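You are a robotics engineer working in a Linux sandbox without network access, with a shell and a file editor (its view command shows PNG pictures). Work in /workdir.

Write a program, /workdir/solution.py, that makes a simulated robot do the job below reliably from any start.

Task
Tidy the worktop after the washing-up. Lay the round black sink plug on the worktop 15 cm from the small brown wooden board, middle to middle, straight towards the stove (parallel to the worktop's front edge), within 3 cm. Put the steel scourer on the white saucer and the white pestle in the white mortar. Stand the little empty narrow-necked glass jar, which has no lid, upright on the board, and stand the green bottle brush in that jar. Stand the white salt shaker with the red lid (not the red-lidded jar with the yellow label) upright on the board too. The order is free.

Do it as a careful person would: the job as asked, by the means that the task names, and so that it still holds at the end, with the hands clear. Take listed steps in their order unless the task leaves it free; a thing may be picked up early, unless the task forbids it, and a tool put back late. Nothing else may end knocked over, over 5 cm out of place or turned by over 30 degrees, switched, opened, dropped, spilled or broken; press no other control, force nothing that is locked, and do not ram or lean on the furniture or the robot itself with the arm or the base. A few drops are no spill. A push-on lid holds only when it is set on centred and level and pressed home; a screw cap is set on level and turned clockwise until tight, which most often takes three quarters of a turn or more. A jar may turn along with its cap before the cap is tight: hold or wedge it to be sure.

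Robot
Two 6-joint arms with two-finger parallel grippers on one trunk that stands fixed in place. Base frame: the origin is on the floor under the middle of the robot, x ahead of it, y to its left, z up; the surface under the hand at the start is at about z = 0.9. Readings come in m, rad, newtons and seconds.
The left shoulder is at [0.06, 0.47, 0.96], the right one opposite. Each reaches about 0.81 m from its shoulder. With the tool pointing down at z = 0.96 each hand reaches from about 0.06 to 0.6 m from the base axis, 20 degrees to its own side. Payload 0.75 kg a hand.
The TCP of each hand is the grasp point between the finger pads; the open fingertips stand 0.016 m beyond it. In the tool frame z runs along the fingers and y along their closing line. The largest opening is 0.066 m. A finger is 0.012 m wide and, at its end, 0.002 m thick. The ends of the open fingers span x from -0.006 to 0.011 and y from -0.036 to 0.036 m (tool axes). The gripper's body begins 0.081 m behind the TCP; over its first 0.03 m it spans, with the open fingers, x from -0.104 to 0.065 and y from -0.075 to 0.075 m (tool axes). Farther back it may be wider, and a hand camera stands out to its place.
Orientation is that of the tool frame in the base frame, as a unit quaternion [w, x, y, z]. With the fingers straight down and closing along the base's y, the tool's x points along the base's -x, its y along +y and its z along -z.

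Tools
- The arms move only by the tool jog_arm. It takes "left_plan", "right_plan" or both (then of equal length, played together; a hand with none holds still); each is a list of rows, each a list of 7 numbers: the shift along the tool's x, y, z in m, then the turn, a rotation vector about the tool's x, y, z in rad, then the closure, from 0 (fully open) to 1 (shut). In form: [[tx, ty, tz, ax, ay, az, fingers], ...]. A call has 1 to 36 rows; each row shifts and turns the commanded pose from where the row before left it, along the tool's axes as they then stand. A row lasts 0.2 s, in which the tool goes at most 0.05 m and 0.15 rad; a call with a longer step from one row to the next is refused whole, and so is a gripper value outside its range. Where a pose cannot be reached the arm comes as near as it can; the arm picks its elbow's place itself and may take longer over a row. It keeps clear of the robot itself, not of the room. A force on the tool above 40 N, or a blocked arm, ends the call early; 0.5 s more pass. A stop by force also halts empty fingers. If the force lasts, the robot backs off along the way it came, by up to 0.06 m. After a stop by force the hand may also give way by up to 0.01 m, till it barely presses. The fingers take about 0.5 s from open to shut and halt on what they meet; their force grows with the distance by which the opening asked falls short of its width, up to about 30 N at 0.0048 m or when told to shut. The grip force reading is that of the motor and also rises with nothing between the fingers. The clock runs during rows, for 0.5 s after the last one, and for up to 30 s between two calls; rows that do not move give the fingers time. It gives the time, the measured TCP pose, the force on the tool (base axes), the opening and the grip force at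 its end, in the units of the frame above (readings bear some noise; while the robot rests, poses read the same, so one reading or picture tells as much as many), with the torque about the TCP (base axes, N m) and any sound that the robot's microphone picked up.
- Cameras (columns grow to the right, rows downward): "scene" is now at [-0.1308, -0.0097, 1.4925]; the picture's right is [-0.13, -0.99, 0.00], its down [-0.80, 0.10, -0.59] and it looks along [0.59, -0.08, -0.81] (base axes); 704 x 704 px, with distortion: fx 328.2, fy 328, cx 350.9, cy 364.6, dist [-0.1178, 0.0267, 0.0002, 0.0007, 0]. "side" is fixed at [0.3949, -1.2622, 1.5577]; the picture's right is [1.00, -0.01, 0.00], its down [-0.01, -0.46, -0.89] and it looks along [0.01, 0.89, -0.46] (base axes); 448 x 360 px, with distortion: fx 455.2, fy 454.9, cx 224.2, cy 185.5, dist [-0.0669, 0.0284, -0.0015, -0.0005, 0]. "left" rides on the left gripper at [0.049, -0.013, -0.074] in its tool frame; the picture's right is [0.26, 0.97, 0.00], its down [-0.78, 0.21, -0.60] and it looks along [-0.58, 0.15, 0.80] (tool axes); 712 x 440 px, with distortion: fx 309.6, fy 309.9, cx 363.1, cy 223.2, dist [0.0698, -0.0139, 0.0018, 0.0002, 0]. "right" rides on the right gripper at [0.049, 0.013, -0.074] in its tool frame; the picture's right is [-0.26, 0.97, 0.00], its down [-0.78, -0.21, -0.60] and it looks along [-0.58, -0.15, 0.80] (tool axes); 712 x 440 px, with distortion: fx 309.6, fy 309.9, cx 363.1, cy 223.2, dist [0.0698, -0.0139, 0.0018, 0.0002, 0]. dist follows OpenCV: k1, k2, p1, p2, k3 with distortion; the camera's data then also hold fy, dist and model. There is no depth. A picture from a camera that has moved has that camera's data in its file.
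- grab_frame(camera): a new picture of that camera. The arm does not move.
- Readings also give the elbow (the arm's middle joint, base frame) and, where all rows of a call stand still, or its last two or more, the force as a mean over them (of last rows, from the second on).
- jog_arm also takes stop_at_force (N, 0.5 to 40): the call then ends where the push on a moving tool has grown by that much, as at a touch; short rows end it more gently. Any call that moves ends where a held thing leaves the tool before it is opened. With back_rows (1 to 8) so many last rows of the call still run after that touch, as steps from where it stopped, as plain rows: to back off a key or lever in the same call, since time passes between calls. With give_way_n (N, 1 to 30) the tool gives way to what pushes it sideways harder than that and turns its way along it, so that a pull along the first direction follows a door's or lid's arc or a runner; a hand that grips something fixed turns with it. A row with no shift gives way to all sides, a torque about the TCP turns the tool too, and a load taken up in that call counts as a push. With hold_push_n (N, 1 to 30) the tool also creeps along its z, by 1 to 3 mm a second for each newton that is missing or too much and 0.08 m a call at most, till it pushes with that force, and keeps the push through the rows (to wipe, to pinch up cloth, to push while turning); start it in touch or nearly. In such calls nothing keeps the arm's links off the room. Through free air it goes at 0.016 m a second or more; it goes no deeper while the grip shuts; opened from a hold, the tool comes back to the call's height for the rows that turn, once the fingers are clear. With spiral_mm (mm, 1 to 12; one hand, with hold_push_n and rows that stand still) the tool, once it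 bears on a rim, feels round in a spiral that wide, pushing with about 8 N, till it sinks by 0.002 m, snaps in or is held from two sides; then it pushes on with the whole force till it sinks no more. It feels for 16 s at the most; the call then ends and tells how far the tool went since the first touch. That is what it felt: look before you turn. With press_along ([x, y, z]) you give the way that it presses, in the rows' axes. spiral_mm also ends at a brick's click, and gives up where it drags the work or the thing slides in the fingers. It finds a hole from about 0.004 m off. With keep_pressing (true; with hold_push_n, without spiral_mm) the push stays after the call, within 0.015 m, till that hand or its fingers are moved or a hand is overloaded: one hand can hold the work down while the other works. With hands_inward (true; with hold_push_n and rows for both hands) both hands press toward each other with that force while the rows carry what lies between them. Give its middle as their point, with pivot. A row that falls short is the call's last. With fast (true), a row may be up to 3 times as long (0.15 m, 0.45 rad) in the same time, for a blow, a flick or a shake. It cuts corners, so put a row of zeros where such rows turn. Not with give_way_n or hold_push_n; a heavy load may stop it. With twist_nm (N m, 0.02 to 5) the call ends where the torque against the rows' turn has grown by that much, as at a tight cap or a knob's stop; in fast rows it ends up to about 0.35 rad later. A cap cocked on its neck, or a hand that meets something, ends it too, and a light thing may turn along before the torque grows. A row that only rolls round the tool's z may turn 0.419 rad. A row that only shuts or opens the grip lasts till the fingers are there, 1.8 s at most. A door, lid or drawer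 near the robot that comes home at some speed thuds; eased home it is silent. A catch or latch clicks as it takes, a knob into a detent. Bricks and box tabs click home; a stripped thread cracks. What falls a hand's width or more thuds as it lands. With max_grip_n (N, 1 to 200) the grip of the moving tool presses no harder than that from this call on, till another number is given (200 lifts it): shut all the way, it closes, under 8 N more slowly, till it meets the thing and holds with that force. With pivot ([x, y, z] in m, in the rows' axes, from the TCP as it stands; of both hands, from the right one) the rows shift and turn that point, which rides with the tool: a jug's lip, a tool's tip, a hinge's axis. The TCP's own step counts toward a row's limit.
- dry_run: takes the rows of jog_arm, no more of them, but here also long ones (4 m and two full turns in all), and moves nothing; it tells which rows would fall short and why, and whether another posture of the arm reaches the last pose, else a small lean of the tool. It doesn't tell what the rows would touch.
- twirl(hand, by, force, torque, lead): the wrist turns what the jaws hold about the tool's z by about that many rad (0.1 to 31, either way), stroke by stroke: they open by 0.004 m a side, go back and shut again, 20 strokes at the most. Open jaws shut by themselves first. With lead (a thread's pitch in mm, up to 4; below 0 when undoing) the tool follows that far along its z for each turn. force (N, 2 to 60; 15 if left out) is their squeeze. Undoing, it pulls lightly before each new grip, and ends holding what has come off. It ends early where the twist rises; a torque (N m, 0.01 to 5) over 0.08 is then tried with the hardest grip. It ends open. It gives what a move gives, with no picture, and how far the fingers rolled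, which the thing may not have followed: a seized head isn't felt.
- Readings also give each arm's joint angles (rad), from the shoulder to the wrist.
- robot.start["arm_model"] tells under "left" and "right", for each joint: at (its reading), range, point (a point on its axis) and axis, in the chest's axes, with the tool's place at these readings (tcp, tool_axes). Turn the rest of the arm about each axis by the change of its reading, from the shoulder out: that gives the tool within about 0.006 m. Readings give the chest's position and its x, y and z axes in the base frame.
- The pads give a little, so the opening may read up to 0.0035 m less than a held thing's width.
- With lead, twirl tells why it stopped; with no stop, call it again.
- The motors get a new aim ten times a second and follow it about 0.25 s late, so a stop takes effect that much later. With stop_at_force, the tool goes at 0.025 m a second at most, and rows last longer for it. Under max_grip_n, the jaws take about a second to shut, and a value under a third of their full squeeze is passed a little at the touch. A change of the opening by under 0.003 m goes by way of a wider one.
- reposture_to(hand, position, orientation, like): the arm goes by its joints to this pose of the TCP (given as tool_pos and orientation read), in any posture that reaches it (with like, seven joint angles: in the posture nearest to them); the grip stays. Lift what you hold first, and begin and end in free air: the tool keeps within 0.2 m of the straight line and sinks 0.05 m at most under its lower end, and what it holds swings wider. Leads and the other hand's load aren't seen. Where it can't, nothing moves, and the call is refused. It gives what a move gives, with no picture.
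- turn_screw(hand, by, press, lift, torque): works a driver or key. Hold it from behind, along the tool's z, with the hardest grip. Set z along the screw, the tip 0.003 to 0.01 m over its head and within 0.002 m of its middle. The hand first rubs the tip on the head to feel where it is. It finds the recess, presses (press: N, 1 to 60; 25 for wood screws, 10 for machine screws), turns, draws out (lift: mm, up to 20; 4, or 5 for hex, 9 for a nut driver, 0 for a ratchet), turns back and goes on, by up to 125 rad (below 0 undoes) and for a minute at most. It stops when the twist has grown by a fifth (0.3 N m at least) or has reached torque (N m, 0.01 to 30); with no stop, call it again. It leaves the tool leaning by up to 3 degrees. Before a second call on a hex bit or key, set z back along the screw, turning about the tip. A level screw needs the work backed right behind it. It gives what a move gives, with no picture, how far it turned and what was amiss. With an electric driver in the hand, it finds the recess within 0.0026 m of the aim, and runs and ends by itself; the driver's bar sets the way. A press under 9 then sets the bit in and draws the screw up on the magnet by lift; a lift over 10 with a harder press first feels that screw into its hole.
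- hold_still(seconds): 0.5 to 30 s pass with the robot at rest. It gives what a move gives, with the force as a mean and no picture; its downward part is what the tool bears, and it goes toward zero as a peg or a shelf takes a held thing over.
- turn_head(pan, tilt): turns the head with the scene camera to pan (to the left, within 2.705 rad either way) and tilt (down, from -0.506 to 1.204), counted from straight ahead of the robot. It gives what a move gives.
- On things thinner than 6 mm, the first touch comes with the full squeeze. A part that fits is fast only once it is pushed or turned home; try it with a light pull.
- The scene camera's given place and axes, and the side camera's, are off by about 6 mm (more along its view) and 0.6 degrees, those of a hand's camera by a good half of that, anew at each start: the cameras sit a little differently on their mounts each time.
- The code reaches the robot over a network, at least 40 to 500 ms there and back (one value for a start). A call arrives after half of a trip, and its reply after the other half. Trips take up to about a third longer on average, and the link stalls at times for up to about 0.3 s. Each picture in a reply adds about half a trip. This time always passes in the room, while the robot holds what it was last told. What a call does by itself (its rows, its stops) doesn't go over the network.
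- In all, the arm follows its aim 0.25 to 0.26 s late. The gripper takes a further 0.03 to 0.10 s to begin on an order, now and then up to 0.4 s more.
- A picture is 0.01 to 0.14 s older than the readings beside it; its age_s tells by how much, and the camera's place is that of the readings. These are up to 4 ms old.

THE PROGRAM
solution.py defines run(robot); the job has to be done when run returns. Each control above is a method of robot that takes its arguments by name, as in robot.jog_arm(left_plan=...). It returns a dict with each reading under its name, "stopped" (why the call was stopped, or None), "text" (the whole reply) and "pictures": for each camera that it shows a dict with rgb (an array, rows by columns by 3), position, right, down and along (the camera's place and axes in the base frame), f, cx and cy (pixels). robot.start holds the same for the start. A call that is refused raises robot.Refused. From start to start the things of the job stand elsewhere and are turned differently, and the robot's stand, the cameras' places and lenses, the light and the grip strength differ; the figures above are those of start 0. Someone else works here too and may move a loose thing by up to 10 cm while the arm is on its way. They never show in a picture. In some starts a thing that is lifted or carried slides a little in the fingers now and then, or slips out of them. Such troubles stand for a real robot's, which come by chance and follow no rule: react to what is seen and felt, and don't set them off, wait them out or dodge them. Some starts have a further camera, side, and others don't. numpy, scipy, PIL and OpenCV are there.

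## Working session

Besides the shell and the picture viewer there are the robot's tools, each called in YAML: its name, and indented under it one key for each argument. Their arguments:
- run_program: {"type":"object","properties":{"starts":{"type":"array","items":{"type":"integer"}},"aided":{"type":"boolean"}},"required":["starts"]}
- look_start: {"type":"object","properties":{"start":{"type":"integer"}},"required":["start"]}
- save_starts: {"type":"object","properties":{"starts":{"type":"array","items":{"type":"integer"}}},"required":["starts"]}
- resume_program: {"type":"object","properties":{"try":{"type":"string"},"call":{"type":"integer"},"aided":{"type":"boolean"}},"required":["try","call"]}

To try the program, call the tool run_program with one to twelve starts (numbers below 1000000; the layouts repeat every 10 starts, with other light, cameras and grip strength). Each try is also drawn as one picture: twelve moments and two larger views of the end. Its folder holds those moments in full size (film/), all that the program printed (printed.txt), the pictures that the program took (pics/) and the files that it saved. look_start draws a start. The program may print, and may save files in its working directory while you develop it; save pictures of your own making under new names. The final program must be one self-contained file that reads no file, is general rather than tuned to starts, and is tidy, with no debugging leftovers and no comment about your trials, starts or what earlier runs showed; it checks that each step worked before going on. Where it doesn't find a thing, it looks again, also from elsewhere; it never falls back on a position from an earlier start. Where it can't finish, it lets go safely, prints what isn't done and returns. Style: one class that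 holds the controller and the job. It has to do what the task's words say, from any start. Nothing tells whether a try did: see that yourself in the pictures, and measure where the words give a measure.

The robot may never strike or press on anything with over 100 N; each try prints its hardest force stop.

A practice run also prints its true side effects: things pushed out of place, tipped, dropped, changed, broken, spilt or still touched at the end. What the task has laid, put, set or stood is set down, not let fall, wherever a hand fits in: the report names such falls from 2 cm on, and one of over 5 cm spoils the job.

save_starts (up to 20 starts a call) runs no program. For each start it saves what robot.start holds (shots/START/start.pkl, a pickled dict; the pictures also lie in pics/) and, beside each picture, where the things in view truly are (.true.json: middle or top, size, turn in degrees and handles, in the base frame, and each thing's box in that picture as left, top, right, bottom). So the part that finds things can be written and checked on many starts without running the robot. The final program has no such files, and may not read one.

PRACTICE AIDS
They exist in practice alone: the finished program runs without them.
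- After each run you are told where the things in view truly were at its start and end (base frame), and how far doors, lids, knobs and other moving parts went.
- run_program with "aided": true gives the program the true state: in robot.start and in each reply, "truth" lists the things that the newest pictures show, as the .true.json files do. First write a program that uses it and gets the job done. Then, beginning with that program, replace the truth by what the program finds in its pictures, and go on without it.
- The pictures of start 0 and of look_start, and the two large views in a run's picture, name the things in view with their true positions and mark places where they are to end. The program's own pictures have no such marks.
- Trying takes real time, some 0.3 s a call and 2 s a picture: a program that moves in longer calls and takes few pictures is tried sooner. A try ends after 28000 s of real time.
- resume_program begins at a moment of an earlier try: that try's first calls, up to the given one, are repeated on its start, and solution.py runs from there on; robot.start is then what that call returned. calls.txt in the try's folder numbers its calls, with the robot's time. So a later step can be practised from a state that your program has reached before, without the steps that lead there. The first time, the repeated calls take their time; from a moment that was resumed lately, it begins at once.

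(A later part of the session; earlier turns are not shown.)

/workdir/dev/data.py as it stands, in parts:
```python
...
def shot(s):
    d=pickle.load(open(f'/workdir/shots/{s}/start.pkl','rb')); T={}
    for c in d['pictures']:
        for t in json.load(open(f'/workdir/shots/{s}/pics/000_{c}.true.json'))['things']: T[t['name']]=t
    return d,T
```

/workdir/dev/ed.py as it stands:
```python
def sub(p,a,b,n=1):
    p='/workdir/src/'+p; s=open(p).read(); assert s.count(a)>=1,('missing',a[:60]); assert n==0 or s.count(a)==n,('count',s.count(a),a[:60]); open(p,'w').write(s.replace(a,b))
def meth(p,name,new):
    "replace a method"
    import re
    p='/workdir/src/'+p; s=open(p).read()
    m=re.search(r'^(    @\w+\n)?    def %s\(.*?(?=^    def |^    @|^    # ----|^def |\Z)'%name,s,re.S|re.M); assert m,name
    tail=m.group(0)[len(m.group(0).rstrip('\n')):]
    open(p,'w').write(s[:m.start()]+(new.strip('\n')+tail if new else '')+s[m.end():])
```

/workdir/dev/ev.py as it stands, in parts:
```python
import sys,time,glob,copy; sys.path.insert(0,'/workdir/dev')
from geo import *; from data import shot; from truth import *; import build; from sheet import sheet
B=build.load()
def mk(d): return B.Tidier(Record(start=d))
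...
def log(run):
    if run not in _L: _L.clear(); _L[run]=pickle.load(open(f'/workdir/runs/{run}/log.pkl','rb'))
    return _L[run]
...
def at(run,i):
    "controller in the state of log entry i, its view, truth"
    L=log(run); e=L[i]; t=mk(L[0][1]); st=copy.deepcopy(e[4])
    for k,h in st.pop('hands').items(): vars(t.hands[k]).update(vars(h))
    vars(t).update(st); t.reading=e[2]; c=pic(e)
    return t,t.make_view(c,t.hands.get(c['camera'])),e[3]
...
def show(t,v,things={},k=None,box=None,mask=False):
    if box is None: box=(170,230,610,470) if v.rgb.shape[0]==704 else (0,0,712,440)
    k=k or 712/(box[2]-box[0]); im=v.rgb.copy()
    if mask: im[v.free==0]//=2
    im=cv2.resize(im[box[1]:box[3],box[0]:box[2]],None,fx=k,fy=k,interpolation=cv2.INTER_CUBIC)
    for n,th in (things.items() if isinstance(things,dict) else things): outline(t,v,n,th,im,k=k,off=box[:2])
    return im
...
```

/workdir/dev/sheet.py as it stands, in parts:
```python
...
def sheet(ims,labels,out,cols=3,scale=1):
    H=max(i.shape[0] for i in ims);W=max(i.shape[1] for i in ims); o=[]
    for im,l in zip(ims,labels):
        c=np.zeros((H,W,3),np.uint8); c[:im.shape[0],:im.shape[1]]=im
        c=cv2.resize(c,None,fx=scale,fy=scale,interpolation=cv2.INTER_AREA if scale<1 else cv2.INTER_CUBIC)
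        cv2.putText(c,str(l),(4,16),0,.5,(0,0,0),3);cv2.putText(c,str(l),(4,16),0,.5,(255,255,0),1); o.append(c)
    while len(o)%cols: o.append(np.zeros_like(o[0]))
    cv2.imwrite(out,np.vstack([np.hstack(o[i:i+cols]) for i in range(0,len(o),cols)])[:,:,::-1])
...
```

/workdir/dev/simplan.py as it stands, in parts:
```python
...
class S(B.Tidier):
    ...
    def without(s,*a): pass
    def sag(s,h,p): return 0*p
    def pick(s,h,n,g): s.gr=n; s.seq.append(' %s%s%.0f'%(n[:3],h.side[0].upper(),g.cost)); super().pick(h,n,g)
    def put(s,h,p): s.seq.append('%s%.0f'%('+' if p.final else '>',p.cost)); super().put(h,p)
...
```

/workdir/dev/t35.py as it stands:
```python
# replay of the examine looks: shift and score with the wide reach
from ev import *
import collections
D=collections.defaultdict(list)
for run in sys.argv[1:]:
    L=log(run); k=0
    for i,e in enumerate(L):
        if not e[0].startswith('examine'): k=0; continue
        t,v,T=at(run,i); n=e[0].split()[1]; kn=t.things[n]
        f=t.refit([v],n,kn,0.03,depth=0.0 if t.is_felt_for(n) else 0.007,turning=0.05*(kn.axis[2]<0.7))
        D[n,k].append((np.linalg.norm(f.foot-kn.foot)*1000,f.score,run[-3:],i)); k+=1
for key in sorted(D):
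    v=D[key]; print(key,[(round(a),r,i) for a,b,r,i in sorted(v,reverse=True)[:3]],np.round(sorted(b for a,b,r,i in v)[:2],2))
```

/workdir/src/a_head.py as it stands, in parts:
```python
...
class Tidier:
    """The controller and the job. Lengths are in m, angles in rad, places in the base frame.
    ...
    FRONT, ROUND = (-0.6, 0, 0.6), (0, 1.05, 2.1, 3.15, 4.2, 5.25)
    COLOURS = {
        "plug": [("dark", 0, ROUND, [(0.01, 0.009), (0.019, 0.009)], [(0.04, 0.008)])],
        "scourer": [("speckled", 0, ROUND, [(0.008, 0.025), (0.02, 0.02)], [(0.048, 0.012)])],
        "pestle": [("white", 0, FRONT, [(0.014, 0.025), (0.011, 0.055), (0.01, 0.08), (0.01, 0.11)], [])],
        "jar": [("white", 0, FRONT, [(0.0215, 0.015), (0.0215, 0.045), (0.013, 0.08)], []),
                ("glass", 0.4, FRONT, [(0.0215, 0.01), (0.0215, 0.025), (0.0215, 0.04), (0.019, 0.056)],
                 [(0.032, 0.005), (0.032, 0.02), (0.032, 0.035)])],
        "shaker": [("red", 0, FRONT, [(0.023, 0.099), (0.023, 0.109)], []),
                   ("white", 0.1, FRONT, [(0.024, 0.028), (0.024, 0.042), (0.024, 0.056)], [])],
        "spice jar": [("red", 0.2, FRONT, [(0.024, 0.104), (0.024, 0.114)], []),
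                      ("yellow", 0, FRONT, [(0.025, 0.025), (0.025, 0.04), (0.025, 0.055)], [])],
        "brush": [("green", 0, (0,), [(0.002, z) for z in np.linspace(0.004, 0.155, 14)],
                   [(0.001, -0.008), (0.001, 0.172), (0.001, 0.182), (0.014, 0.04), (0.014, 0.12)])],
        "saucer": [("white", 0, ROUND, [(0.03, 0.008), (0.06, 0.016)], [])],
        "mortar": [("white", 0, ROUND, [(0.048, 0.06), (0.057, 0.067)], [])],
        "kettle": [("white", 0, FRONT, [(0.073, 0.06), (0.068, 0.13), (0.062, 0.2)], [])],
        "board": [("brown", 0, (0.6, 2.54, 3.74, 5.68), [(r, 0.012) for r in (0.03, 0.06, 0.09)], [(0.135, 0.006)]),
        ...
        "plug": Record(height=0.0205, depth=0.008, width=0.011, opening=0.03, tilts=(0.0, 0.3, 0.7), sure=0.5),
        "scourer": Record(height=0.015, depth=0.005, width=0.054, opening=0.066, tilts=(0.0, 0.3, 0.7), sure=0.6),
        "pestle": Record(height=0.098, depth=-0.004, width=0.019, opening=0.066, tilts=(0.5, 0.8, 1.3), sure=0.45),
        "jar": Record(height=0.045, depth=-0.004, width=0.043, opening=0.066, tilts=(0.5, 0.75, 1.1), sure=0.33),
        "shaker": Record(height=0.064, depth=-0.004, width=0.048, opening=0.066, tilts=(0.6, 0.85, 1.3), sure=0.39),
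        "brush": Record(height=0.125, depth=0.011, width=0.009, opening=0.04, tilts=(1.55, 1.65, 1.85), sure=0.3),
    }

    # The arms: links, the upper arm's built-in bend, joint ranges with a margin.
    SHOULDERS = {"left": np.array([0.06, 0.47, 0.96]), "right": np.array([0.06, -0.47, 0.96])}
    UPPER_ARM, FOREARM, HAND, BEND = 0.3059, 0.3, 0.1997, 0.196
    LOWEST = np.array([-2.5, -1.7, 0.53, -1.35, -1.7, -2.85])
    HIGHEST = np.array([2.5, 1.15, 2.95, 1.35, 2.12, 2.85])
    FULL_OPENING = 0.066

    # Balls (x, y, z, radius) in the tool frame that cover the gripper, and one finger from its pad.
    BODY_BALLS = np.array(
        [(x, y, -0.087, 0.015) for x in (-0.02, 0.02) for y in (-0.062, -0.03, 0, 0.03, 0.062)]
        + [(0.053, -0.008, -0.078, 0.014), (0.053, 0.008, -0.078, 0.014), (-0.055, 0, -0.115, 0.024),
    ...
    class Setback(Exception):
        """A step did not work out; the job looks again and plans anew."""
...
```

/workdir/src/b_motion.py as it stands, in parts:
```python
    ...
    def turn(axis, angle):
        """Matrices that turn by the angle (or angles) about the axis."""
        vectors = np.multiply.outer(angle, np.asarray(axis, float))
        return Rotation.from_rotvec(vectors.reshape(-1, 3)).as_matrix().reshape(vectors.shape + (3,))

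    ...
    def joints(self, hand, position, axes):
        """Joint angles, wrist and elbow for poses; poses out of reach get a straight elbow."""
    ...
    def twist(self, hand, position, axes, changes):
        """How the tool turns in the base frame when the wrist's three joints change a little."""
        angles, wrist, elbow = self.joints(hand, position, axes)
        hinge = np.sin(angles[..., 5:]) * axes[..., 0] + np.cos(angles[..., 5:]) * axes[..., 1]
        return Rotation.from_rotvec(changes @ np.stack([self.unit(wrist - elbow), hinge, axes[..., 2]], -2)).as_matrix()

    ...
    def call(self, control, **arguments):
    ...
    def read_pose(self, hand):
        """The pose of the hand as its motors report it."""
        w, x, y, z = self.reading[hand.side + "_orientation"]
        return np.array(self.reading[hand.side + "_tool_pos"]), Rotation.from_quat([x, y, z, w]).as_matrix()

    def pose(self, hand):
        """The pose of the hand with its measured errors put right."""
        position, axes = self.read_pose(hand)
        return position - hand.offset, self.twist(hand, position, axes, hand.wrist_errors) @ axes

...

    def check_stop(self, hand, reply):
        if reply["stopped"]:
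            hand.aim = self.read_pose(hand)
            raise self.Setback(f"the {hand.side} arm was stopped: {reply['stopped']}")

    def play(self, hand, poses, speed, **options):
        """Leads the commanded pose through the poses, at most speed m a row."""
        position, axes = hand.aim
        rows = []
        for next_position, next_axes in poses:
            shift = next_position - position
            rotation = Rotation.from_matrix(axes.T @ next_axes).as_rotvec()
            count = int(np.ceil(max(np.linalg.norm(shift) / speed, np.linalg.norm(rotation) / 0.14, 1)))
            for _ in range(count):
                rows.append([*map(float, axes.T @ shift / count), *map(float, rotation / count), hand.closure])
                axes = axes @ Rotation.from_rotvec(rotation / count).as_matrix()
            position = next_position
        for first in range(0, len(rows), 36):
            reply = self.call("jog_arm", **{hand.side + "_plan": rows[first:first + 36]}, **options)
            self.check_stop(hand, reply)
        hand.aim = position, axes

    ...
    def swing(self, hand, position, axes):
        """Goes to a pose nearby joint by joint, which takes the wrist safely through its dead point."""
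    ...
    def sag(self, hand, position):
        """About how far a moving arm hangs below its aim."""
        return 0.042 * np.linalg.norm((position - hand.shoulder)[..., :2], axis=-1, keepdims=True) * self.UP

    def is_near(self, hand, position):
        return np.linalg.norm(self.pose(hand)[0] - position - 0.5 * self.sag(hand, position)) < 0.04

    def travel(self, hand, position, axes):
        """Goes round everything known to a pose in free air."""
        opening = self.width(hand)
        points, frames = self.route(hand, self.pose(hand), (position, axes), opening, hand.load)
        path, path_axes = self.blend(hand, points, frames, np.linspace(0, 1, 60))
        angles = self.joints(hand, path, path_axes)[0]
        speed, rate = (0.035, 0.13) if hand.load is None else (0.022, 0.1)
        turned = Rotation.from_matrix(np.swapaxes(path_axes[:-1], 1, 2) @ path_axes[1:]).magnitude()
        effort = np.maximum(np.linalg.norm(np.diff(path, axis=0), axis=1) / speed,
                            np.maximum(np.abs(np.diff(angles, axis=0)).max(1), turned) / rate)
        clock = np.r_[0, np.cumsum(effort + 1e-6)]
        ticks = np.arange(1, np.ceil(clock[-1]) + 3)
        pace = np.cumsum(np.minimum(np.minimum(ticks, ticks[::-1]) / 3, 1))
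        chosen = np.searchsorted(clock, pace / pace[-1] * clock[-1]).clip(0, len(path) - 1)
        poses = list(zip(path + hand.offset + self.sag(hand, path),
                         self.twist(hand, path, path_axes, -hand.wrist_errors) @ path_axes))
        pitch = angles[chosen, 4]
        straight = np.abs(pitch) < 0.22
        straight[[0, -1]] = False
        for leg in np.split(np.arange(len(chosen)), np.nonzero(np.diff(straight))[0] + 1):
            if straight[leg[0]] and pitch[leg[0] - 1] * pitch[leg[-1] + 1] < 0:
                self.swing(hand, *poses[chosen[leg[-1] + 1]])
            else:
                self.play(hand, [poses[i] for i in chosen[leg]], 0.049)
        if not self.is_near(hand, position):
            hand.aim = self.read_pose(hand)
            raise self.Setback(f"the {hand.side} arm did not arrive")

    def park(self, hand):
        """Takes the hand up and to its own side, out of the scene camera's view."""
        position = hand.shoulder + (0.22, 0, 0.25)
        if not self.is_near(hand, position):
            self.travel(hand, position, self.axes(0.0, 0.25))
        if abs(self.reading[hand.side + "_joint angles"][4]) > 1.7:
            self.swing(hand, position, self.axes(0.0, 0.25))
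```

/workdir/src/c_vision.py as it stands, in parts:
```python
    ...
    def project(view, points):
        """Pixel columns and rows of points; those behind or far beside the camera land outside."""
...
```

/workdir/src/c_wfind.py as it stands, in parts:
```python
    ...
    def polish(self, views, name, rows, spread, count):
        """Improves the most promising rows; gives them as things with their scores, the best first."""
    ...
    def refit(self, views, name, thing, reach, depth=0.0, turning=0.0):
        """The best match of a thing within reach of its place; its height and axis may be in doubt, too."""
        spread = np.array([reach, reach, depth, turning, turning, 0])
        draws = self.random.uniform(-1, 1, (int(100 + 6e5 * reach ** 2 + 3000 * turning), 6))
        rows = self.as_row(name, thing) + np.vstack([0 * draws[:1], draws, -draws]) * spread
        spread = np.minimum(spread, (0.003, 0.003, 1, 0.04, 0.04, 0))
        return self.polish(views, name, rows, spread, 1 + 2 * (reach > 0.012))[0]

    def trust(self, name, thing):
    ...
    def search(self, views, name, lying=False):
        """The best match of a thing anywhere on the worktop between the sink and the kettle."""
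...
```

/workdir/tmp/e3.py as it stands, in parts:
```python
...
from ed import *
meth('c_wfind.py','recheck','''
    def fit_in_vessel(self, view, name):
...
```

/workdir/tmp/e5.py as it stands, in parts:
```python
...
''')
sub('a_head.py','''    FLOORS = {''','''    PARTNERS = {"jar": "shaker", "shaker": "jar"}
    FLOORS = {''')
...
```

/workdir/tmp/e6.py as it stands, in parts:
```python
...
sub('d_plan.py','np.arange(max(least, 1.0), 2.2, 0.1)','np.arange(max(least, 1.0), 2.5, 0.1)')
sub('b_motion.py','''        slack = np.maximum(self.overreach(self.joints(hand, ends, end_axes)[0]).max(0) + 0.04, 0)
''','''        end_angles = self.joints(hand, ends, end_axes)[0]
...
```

View /workdir/runs/014_start200/film.png

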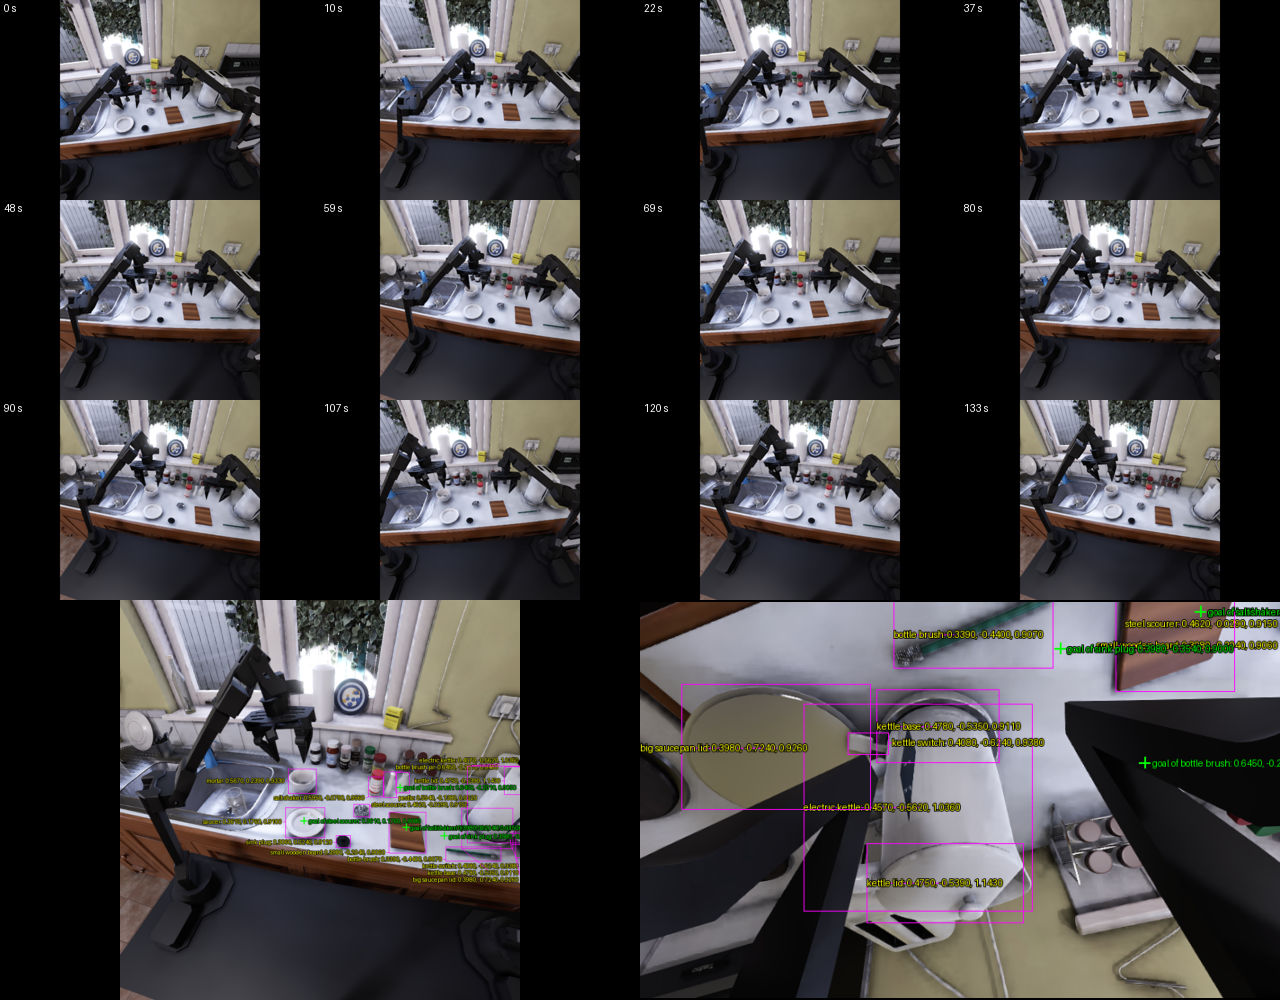

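```bash
cd /workdir && cat > tmp/e7.py <<'E'
import sys; sys.path.insert(0,'/workdir/dev')
from ed import *
meth('b_motion.py','sag','')
meth('b_motion.py','is_near','')
meth('b_motion.py','check_stop','''
    def check_arrival(self, hand, reply):
        """Makes sure that the hand has come near its commanded pose."""
        position, axes = self.read_pose(hand)
        if reply["stopped"] or np.linalg.norm(position - hand.aim[0]) > 0.06:
            hand.aim = position, axes
            raise self.Setback(f"the {hand.side} arm did not arrive ({reply['stopped'] or 'it fell short'})")
''')
meth('b_motion.py','play','''
    def play(self, hand, poses, speed):
        """Leads the commanded pose through the poses, at most speed m a row."""
        position, axes = hand.aim
        rows, aims = [], []
        for next_position, next_axes in poses:
            shift = next_position - position
            rotation = Rotation.from_matrix(axes.T @ next_axes).as_rotvec()
            count = int(np.ceil(max(np.linalg.norm(shift) / speed, np.linalg.norm(rotation) / 0.14, 1)))
            for _ in range(count):
                rows.append([*map(float, axes.T @ shift / count), *map(float, rotation / count), hand.closure])
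                position, axes = position + shift / count, axes @ Rotation.from_rotvec(rotation / count).as_matrix()
                aims.append((position, axes))
        for first in range(0, len(rows), 36):
            reply = self.call("jog_arm", **{hand.side + "_plan": rows[first:first + 36]})
            hand.aim = aims[first:first + 36][-1]
            self.check_arrival(hand, reply)
''')
sub('b_motion.py','self.check_stop(hand, reply)','self.check_arrival(hand, reply)')
sub('b_motion.py','''        poses = list(zip(path + hand.offset + self.sag(hand, path),
                         self.twist(hand, path, path_axes, -hand.wrist_errors) @ path_axes))
''','''        raised = self.turn(self.UP, angles[:, 0]) @ self.turn((0, 1, 0), -self.SAG) @ self.turn(self.UP, -angles[:, 0])
        poses = list(zip(hand.shoulder + hand.offset + np.einsum("nij,nj->ni", raised, path - hand.shoulder),
                         raised @ self.twist(hand, path, path_axes, -hand.wrist_errors) @ path_axes))
''')
sub('b_motion.py','''        if not self.is_near(hand, position):
            hand.aim = self.read_pose(hand)
            raise self.Setback(f"the {hand.side} arm did not arrive")
''','')
sub('b_motion.py','''        """Goes round everything known to a pose in free air."""''','''        """Goes round everything known to a pose in free air, aiming higher by as much as the arm sags."""''')
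meth('b_motion.py','park','''
    def park(self, hand):
        """Takes the hand up and to its own side, out of the scene camera's view, with the wrist untwisted."""
        position, axes = hand.shoulder + (0.22, 0, 0.25), self.axes(0.0, 0.25)
        if np.linalg.norm(self.pose(hand)[0] - position) > 0.04:
            self.travel(hand, position, axes)
        astray = np.linalg.norm(self.read_pose(hand)[0] - hand.aim[0]) > 0.02
        if astray or abs(self.reading[hand.side + "_joint angles"][4]) > 1.7:
            self.swing(hand, position, axes)
''')
sub('a_head.py','''    # The arms: links, the upper arm's built-in bend, joint ranges with a margin.
''','''    # The arms: links, the upper arm's built-in bend, the shoulder's sag on the move, joint ranges with a margin.
''')
sub('a_head.py','UPPER_ARM, FOREARM, HAND, BEND = 0.3059, 0.3, 0.1997, 0.196','UPPER_ARM, FOREARM, HAND, BEND, SAG = 0.3059, 0.3, 0.1997, 0.196, 0.042')
sub('../dev/simplan.py','''    def sag(s,h,p): return 0*p
''','''    SAG=0.
''')
E
python3 tmp/e7.py; cd dev; python3 - <<'E'
# commanded joint ranges on the way to the park pose, from every start pose seen so far
from ev import *
import os
starts=[shot(s)[0] for s in range(40)]+[log(f'014_start{s}')[0][1] for s in range(200,208)]
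lo=[];hi=[];S=[]
for d in starts:
    t=mk(d)
    for h in t.hands.values():
        got=[]; t.play=lambda h,poses,sp:got.extend(poses); t.swing=lambda *a:got.append(a[1:]); S.append(t.joints(h,*t.pose(h))[0])
        t.park(h); A=t.joints(h,np.array([g[0] for g in got]),np.array([g[1] for g in got]))[0]; lo.append(A.min(0)); hi.append(A.max(0))
print('start',np.min(S,0).round(2),np.max(S,0).round(2)); print('way  ',np.min(lo,0).round(2),np.max(hi,0).round(2))
print([(j['range']) for j in starts[0]['arm_model']['left']['joints']] if 'joints' in starts[0]['arm_model']['left'] else starts[0]['arm_model']['left'].keys())
E
cd ..; python3 dev/sm.py runs/014_start201 runs/014_start203 runs/014_start205 runs/014_start206 | cut -c1-170
```

```text
start [-1.06 -0.34  0.39 -0.    1.88 -1.06] [1.06 0.57 1.59 0.   2.19 1.06]
way   [-1.06 -0.53  0.44 -0.04  1.83 -1.03] [1.06 0.5  1.58 0.04 2.17 1.06]
dict_keys(['at', 'range', 'point', 'axis', 'slides', 'tcp', 'tool_axes'])
runs/014_start201Traceback (most recent call last):
  File "/workdir/dev/sm.py", line 14, in <module>
    elif ' picked ' in l: m=re.search(r'width (\S+) truth \[.*\] (\d+) err',l); line+=' w%.0f/%s'%(1000*float(m[1]),m[2])
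                                                                                                              ~^^^
TypeError: 'NoneType' object is not subscriptable
```

```bash
cd /workdir && cat dev/sm.py && grep -h "SETBACK\|STOP\|SOUND" runs/014_start20[1356]/dev.txt; grep -h "examine shaker\|sight" runs/014_start205/dev.txt | cut -c1-150; grep -h -A1 "sight" runs/014_start20[1356]/dev.txt | grep steps
```

```text
import sys,re,glob
# one line per pick: examine scores, last in-tool, width, put
for d in sys.argv[1:]:
    print(d); line=''
    for l in open(d+'/dev.txt'):
        l=l.rstrip(); w=l.split()
        if len(w)<3: print('   ',l); continue
        if w[2]=='PICK':
            if line: print(line)
            line='  %s %s %s t%s c%s'%(w[0],w[3],w[4][0],w[6],w[8])
        elif ' examine ' in l:
            m=re.search(r'#(\d+) +examine \w+ (\S+) err (.*) in tool \[(.*)\]',l); e=m[3].replace(' ',''); line+=' |%s%s'%(m[2][1:],e)
            last=[round(float(x)) for x in m[4].split(',')]; line=re.sub(r' <.*?>','',line)+' <%s #%s>'%(str(last).replace(' ','')[1:-1],m[1])
        elif ' picked ' in l: m=re.search(r'width (\S+) truth \[.*\] (\d+) err',l); line+=' w%.0f/%s'%(1000*float(m[1]),m[2])
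        elif w[2]=='PUT': line+=' PUT'+('' if w[4]=='True' else '(relay)')+' c'+w[6]
        elif w[2]=='steps': line+=' n%d,%d'%(l.split('F')[0].count(','),-min(eval(l.split('F')[1])))
        elif ' touch ' in l or ' placed ' in l: m=re.search(r'truth \[.*?, .*?, (.*?)\] (\d+) err(.*)',l); line+=' z%.0f/%s'%(1000*float(m[1])-900,m[2])+m[3].replace(' ','')
        elif ' sight ' in l: line+=' s'
        elif w[2] in('SETBACK','SOUND','FAULT') or 'Error' in l: line+='\n      '+l[:170]
    print(line)
186 t=256 SETBACK the shaker is not where it was
186 t=256 #42  examine shaker inf err  in tool [16.7, -1.3, 113.3]
193 t=276 #44  examine shaker 0.45 err  in tool [32.0, -21.2, 87.0]
197 t=280 #45  examine shaker 0.56 err  in tool [-2.9, 0.1, 43.7]
201 t=283 #46  examine shaker 0.39 err  in tool [0.8, 0.5, -5.0]
263 t=363 #58  sight tip-mouth [13.7, 3.4, 25.8] axis [-0.004 -0.085  0.996] mid-jar [13.4, -4.6, 212.4]
268 t=368 #60  sight tip-mouth [-0.6, 0.5, 14.5] axis [-0.004  0.02   1.   ] mid-jar [-1.0, 2.4, 201.4]
272 t=370 #62  sight tip-mouth [-1.4, -0.4, 20.8] axis [-0.004  0.026  1.   ] mid-jar [-1.7, 2.1, 207.8]
274 t=370 #64  sight tip-mouth [-1.3, -0.2, 22.4] axis [-0.001  0.021  1.   ] mid-jar [-1.4, 1.8, 209.3]
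279 t=375 #66  sight tip-mouth [-0.1, -1.6, 21.2] axis [-0.011  0.017  1.   ] mid-jar [-1.2, 0.0, 208.2]
284 t=379 #68  sight tip-mouth [-0.1, -0.6, 3.8] axis [-0.007  0.017  1.   ] mid-jar [-0.8, 1.0, 190.8]
289 t=375    steps [1.9, 2.9, 3.3, 2.5, 3.3, 3.5, 2.9] F [-5, -7, -8, -8, -8, -8, -8, -8]
306 t=452    steps [0.7, 3.2, 2.5, 2.9, 3.3, 3.0, 3.3, 2.9, 3.2] F [-3, -6, -6, -6, -6, -7, -6, -6, -5, -6]
292 t=387    steps [0.3, 2.4, 1.9, 2.7, 3.5, 2.1, 3.0] F [-1, -5, -7, -8, -6, -6, -6, -7]
264 t=340    steps [2.4, 2.9, 3.1, 2.7, 2.6, 3.1, 3.3, 3.4] F [-7, -8, -8, -7, -9, -8, -7, -7, -8]
```

```bash
cd /workdir && python3 - <<'E'
import re
s=open('dev/sm.py').read()
s=s.replace("""m=re.search(r'width (\\S+) truth \\[.*\\] (\\d+) err',l)""","""m=re.search(r'width (\\S+) truth .* (\\S+) err',l)""")
s=s.replace("""elif ' touch ' in l or ' placed ' in l:""","""elif (' touch ' in l or ' placed ' in l) and 'None' not in l:""")
open('dev/sm.py','w').write(s)
E
cd dev; python3 - <<'E'
from ev import *
for run,true in (('014_start205',(0.691,0.139)),('012_start105',(0.691,0.139)),('011_start12',(0.63,0.014))):
    L=log(run); last=None; print(run)
    for i,e in enumerate(L[1:],1):
        th=e[4]['things'].get('shaker')
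        if th is not None:
            v=tuple(((th.foot[:2]-true)*1000).round().astype(int).tolist())+(round(getattr(th,'score',0),2),)
            if v!=last and abs(v[0])<100: print(i,v,end='; ')
            last=v
    print()
ims=[];lab=[]
for i in (7,8,9,41):
    t,v,T=at('014_start205',i); th=log('014_start205')[i+3 if i<10 else i+1][4]['things']; u,w=t.project(v,th['shaker'].foot+.05*UP); u,w=int(u),int(w); r=50 if v.rgb.shape[0]==704 else 90
    ims.append(show(t,v,th,box=(max(u-r,0),max(w-r,0),max(u-r,0)+2*r,max(w-r,0)+2*r),k=220/r)); lab.append(str(i))
sheet(ims,lab,'/workdir/tmp/s.png',4)
E
```

```text
014_start205
2 (29, 7, np.float64(0.48)); 7 (35, 1, np.float64(0.48)); 8 (35, 2, 0.53); 10 (4, -2, np.float64(0.5)); 18 (35, 1, 0.52); 34 (35, 1, 0.55); 42 (35, 1, 0.56); 43 (35, 1, inf); 44 (35, 1, np.float64(0.44)); 45 (1, -3, 0.45); 46 (1, -3, 0.56); 
012_start105
2 (34, -4, np.float64(0.46)); 7 (33, -3, np.float64(0.46)); 8 (33, -3, 0.5); 10 (6, -6, np.float64(0.5)); 18 (33, -3, 0.49); 26 (33, -3, 0.5); 34 (33, -3, 0.56); 43 (22, -3, 0.33); 44 (17, -1, 0.51); 
011_start12
2 (-8, -6, np.float64(0.48)); 7 (-10, -8, np.float64(0.48)); 8 (-11, -8, 0.56); 10 (-9, -8, np.float64(0.48)); 18 (-10, -7, 0.56); 26 (-10, -8, 0.56); 34 (-10, -8, 0.57); 35 (-10, -7, 0.45); 36 (-10, -9, 0.5); 
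```

View /workdir/tmp/s.png

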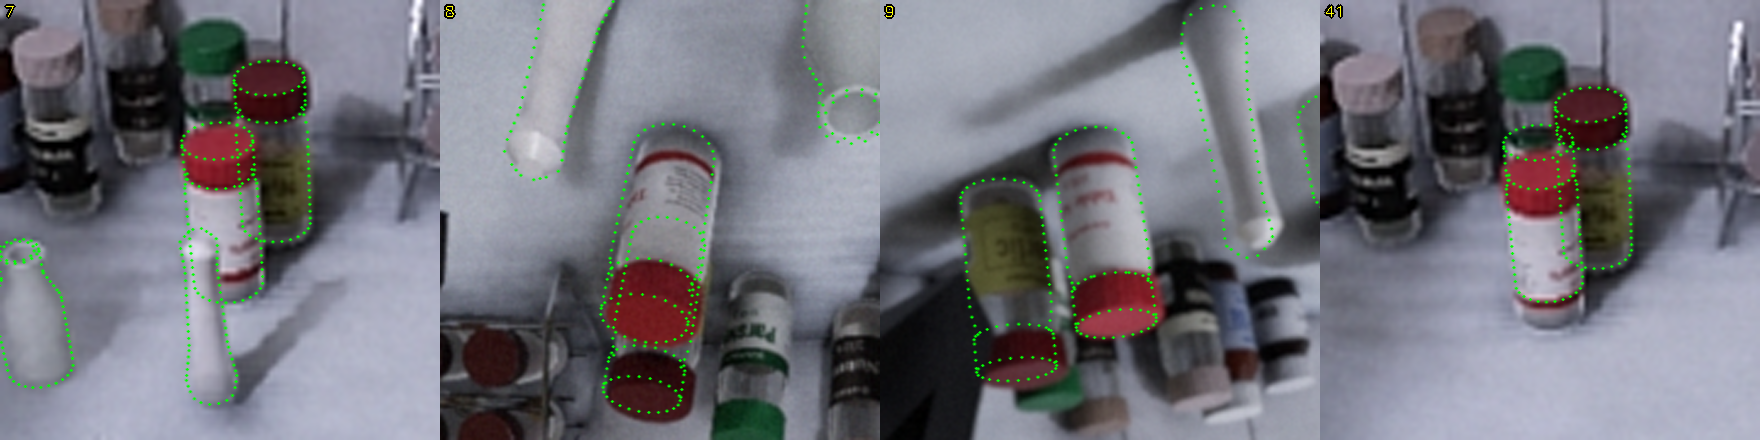

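```bash
cd /workdir/dev; cat > t39.py <<'E'
from ev import *
import collections
OLD=copy.deepcopy(B.Tidier.COLOURS); NEW=copy.deepcopy(OLD); NEW['shaker'][0][3].extend([(0,.115),(-.012,.115)])
NEW2=copy.deepcopy(NEW); NEW2['shaker'][1][3].append((.024,.074))
R=collections.defaultdict(list)
for run in sys.argv[1:]:
    L=log(run); ex=[i for i,e in enumerate(L) if e[0]=='examine shaker'][:3]; sv=[i for i,e in enumerate(L) if e[0].startswith('survey') and e[1]['camera']=='scene']
    for kind,i in [('scene0',sv[0]),('scene1',max(j for j in sv if j<ex[0])),('end',sv[-1])]+[('ex%d'%k,i) for k,i in enumerate(ex)]:
        t,v,T=at(run,i); true=np.array(T['salt shaker']['centre'])-.056*UP
        for key,C in (('old',OLD),('new',NEW),('new2',NEW2)):
            t.COLOURS=C; f=t.refit([v],'shaker',Record(foot=true,axis=UP),.04,depth=.007*kind.startswith('ex')); R[kind,key].append((np.linalg.norm(f.foot-true)*1000,f.score))
for k,v in sorted(R.items()): v=np.array(v); print(k,'err',np.sort(v[:,0])[::-1][:4].round(),'score',np.sort(v[:,1])[[0,1,2,len(v)//2]].round(2))
E
python3 t39.py $(cd ../runs; ls -d 011* 012*)
```

```text
('end', 'new') err [13. 13. 12. 12.] score [0.15 0.21 0.23 0.41]
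('end', 'new2') err [13. 13. 12. 12.] score [0.16 0.21 0.24 0.41]
('end', 'old') err [13. 13. 12. 12.] score [0.22 0.24 0.29 0.44]
('ex0', 'new') err [34. 15. 13. 12.] score [0.38 0.41 0.45 0.55]
('ex0', 'new2') err [33. 15. 13. 12.] score [0.38 0.41 0.46 0.56]
('ex0', 'old') err [15. 13. 12. 12.] score [0.39 0.45 0.45 0.56]
('ex1', 'new') err [17. 16. 15. 14.] score [0.5  0.51 0.51 0.57]
('ex1', 'new2') err [17. 16. 14. 14.] score [0.5  0.51 0.51 0.58]
('ex1', 'old') err [17. 16. 14. 14.] score [0.49 0.5  0.5  0.57]
('ex2', 'new') err [19. 19. 16. 15.] score [0.33 0.35 0.37 0.44]
('ex2', 'new2') err [20. 19. 16. 15.] score [0.33 0.35 0.37 0.42]
('ex2', 'old') err [20. 18. 16. 15.] score [0.33 0.35 0.36 0.43]
('scene0', 'new') err [25. 15. 14. 13.] score [0.3  0.4  0.41 0.49]
('scene0', 'new2') err [25. 15. 14. 13.] score [0.31 0.4  0.41 0.5 ]
('scene0', 'old') err [33. 25. 15. 14.] score [0.4  0.46 0.46 0.51]
('scene1', 'new') err [25. 15. 14. 13.] score [0.33 0.47 0.47 0.54]
('scene1', 'new2') err [25. 15. 14. 13.] score [0.34 0.48 0.48 0.55]
('scene1', 'old') err [33. 25. 15. 14.] score [0.47 0.47 0.48 0.57]
```

```bash
cd /workdir && python3 - <<'E'
import sys; sys.path.insert(0,'/workdir/dev')
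from ed import *
sub('a_head.py','''("red", 0, FRONT, [(0.023, 0.099), (0.023, 0.109)], []),
                   ("white", 0.1, FRONT, [(0.024, 0.028), (0.024, 0.042), (0.024, 0.056)], [])],''','''("red", 0, FRONT, [(0.023, 0.099), (0.023, 0.109), (0, 0.115), (-0.012, 0.115)], []),
                   ("white", 0.1, FRONT, [(0.024, 0.028), (0.024, 0.042), (0.024, 0.056), (0.024, 0.074)], [])],''')
E
cd dev; python3 - <<'E'
from ev import *
import os
ims=[];lab=[]
for run in sorted(r for r in os.listdir('/workdir/runs') if r[:3] in('011','012')):
    L=log(run); i=[i for i,e in enumerate(L) if e[0]=='examine shaker'][0]; t,v,T=at(run,i); true=np.array(T['salt shaker']['centre'])-.056*UP
    F=[t.refit([v],'shaker',Record(foot=true,axis=UP),.04,depth=.007) for k in range(4)]; E=[np.linalg.norm(f.foot-true)*1000 for f in F]
    if max(E)>20 or min(f.score for f in F)<.43:
        print(run,[(round(e),round(f.score,2)) for e,f in zip(E,F)]); ims.append(show(t,v,[('shaker',F[np.argmax(E)])])); lab.append(run)
sheet(ims,lab,'/workdir/tmp/s.png',2)
E
```

```text
012_start101 [(8, 0.38), (8, 0.38), (8, 0.38), (8, 0.38)]
012_start104 [(34, 0.41), (34, 0.41), (33, 0.41), (34, 0.41)]
```

View /workdir/tmp/s.png

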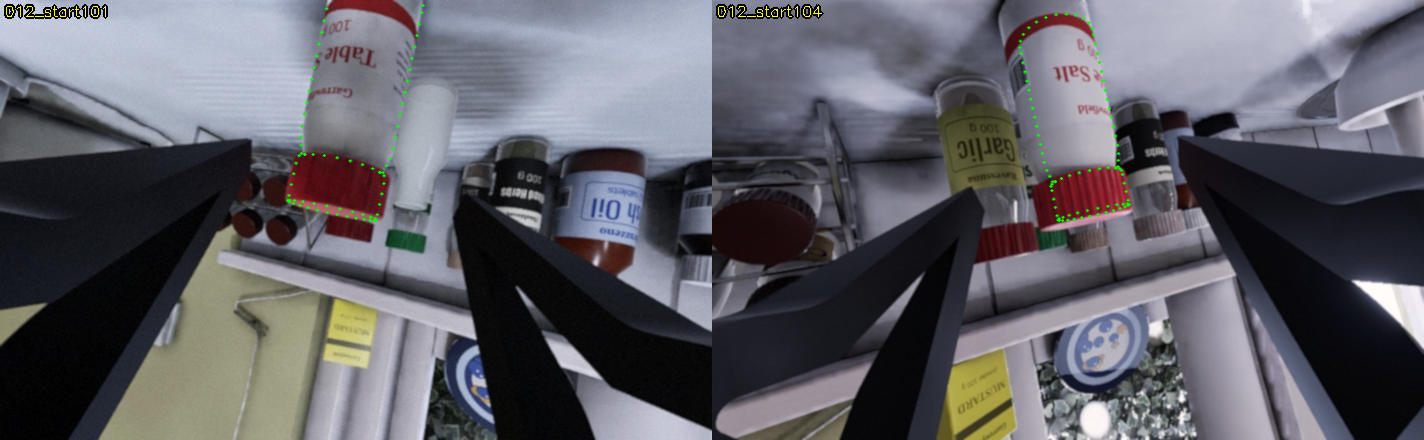

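```bash
cd /workdir && python3 - <<'E'
import sys; sys.path.insert(0,'/workdir/dev')
from ed import *
sub('a_head.py','(0, 0.115), (-0.012, 0.115)','(0, 0.11), (-0.012, 0.11)')
sub('c_wfind.py','''        return self.polish(views, name, rows, spread, 1 + 2 * (reach > 0.012))[0]
''','''        fits = self.polish(views, name, rows, spread, 1 + 3 * (reach > 0.012))
        return max(fits, key=lambda fit: fit.score * (1 - 0.1 * (np.linalg.norm(fit.foot - thing.foot) / reach) ** 2))
''')
E
cd dev; sed -i 's/^OLD=.*/OLD=B.Tidier.COLOURS/; /^NEW2=/d; s/in ((.old.,OLD).*:$/in (("now",OLD),):/' t39.py; python3 t39.py $(cd ../runs; ls -d 011* 012*); python3 t35.py $(cd ../runs; ls -d 011* 012*) | grep "shaker\|jar"
```

```text
('end', 'now') err [13. 13. 12. 12.] score [0.15 0.21 0.24 0.41]
('ex0', 'now') err [15. 13. 12. 12.] score [0.4  0.45 0.47 0.57]
('ex1', 'now') err [17. 16. 14. 14.] score [0.5  0.5  0.51 0.58]
('ex2', 'now') err [18. 16. 16. 13.] score [0.26 0.34 0.35 0.42]
('scene0', 'now') err [26. 15. 14. 13.] score [0.29 0.4  0.41 0.5 ]
('scene1', 'now') err [25. 15. 14. 13.] score [0.32 0.46 0.48 0.54]
('jar', 0) [(15, '103', 34), (14, '107', 42), (9, '113', 42)] [0.37 0.38]
('jar', 1) [(3, 't14', 35), (2, '112', 35), (2, 'rt9', 43)] [0.38 0.39]
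('jar', 2) [(8, '113', 44), (7, 't15', 49), (7, '103', 36)] [0.35 0.37]
('shaker', 0) [(33, '105', 42), (22, '113', 34), (20, 'rt8', 34)] [0.4  0.46]
('shaker', 1) [(6, '105', 43), (3, '108', 35), (3, '100', 42)] [0.5 0.5]
('shaker', 2) [(9, '105', 44), (7, 't12', 36), (7, '113', 36)] [0.26 0.34]
```

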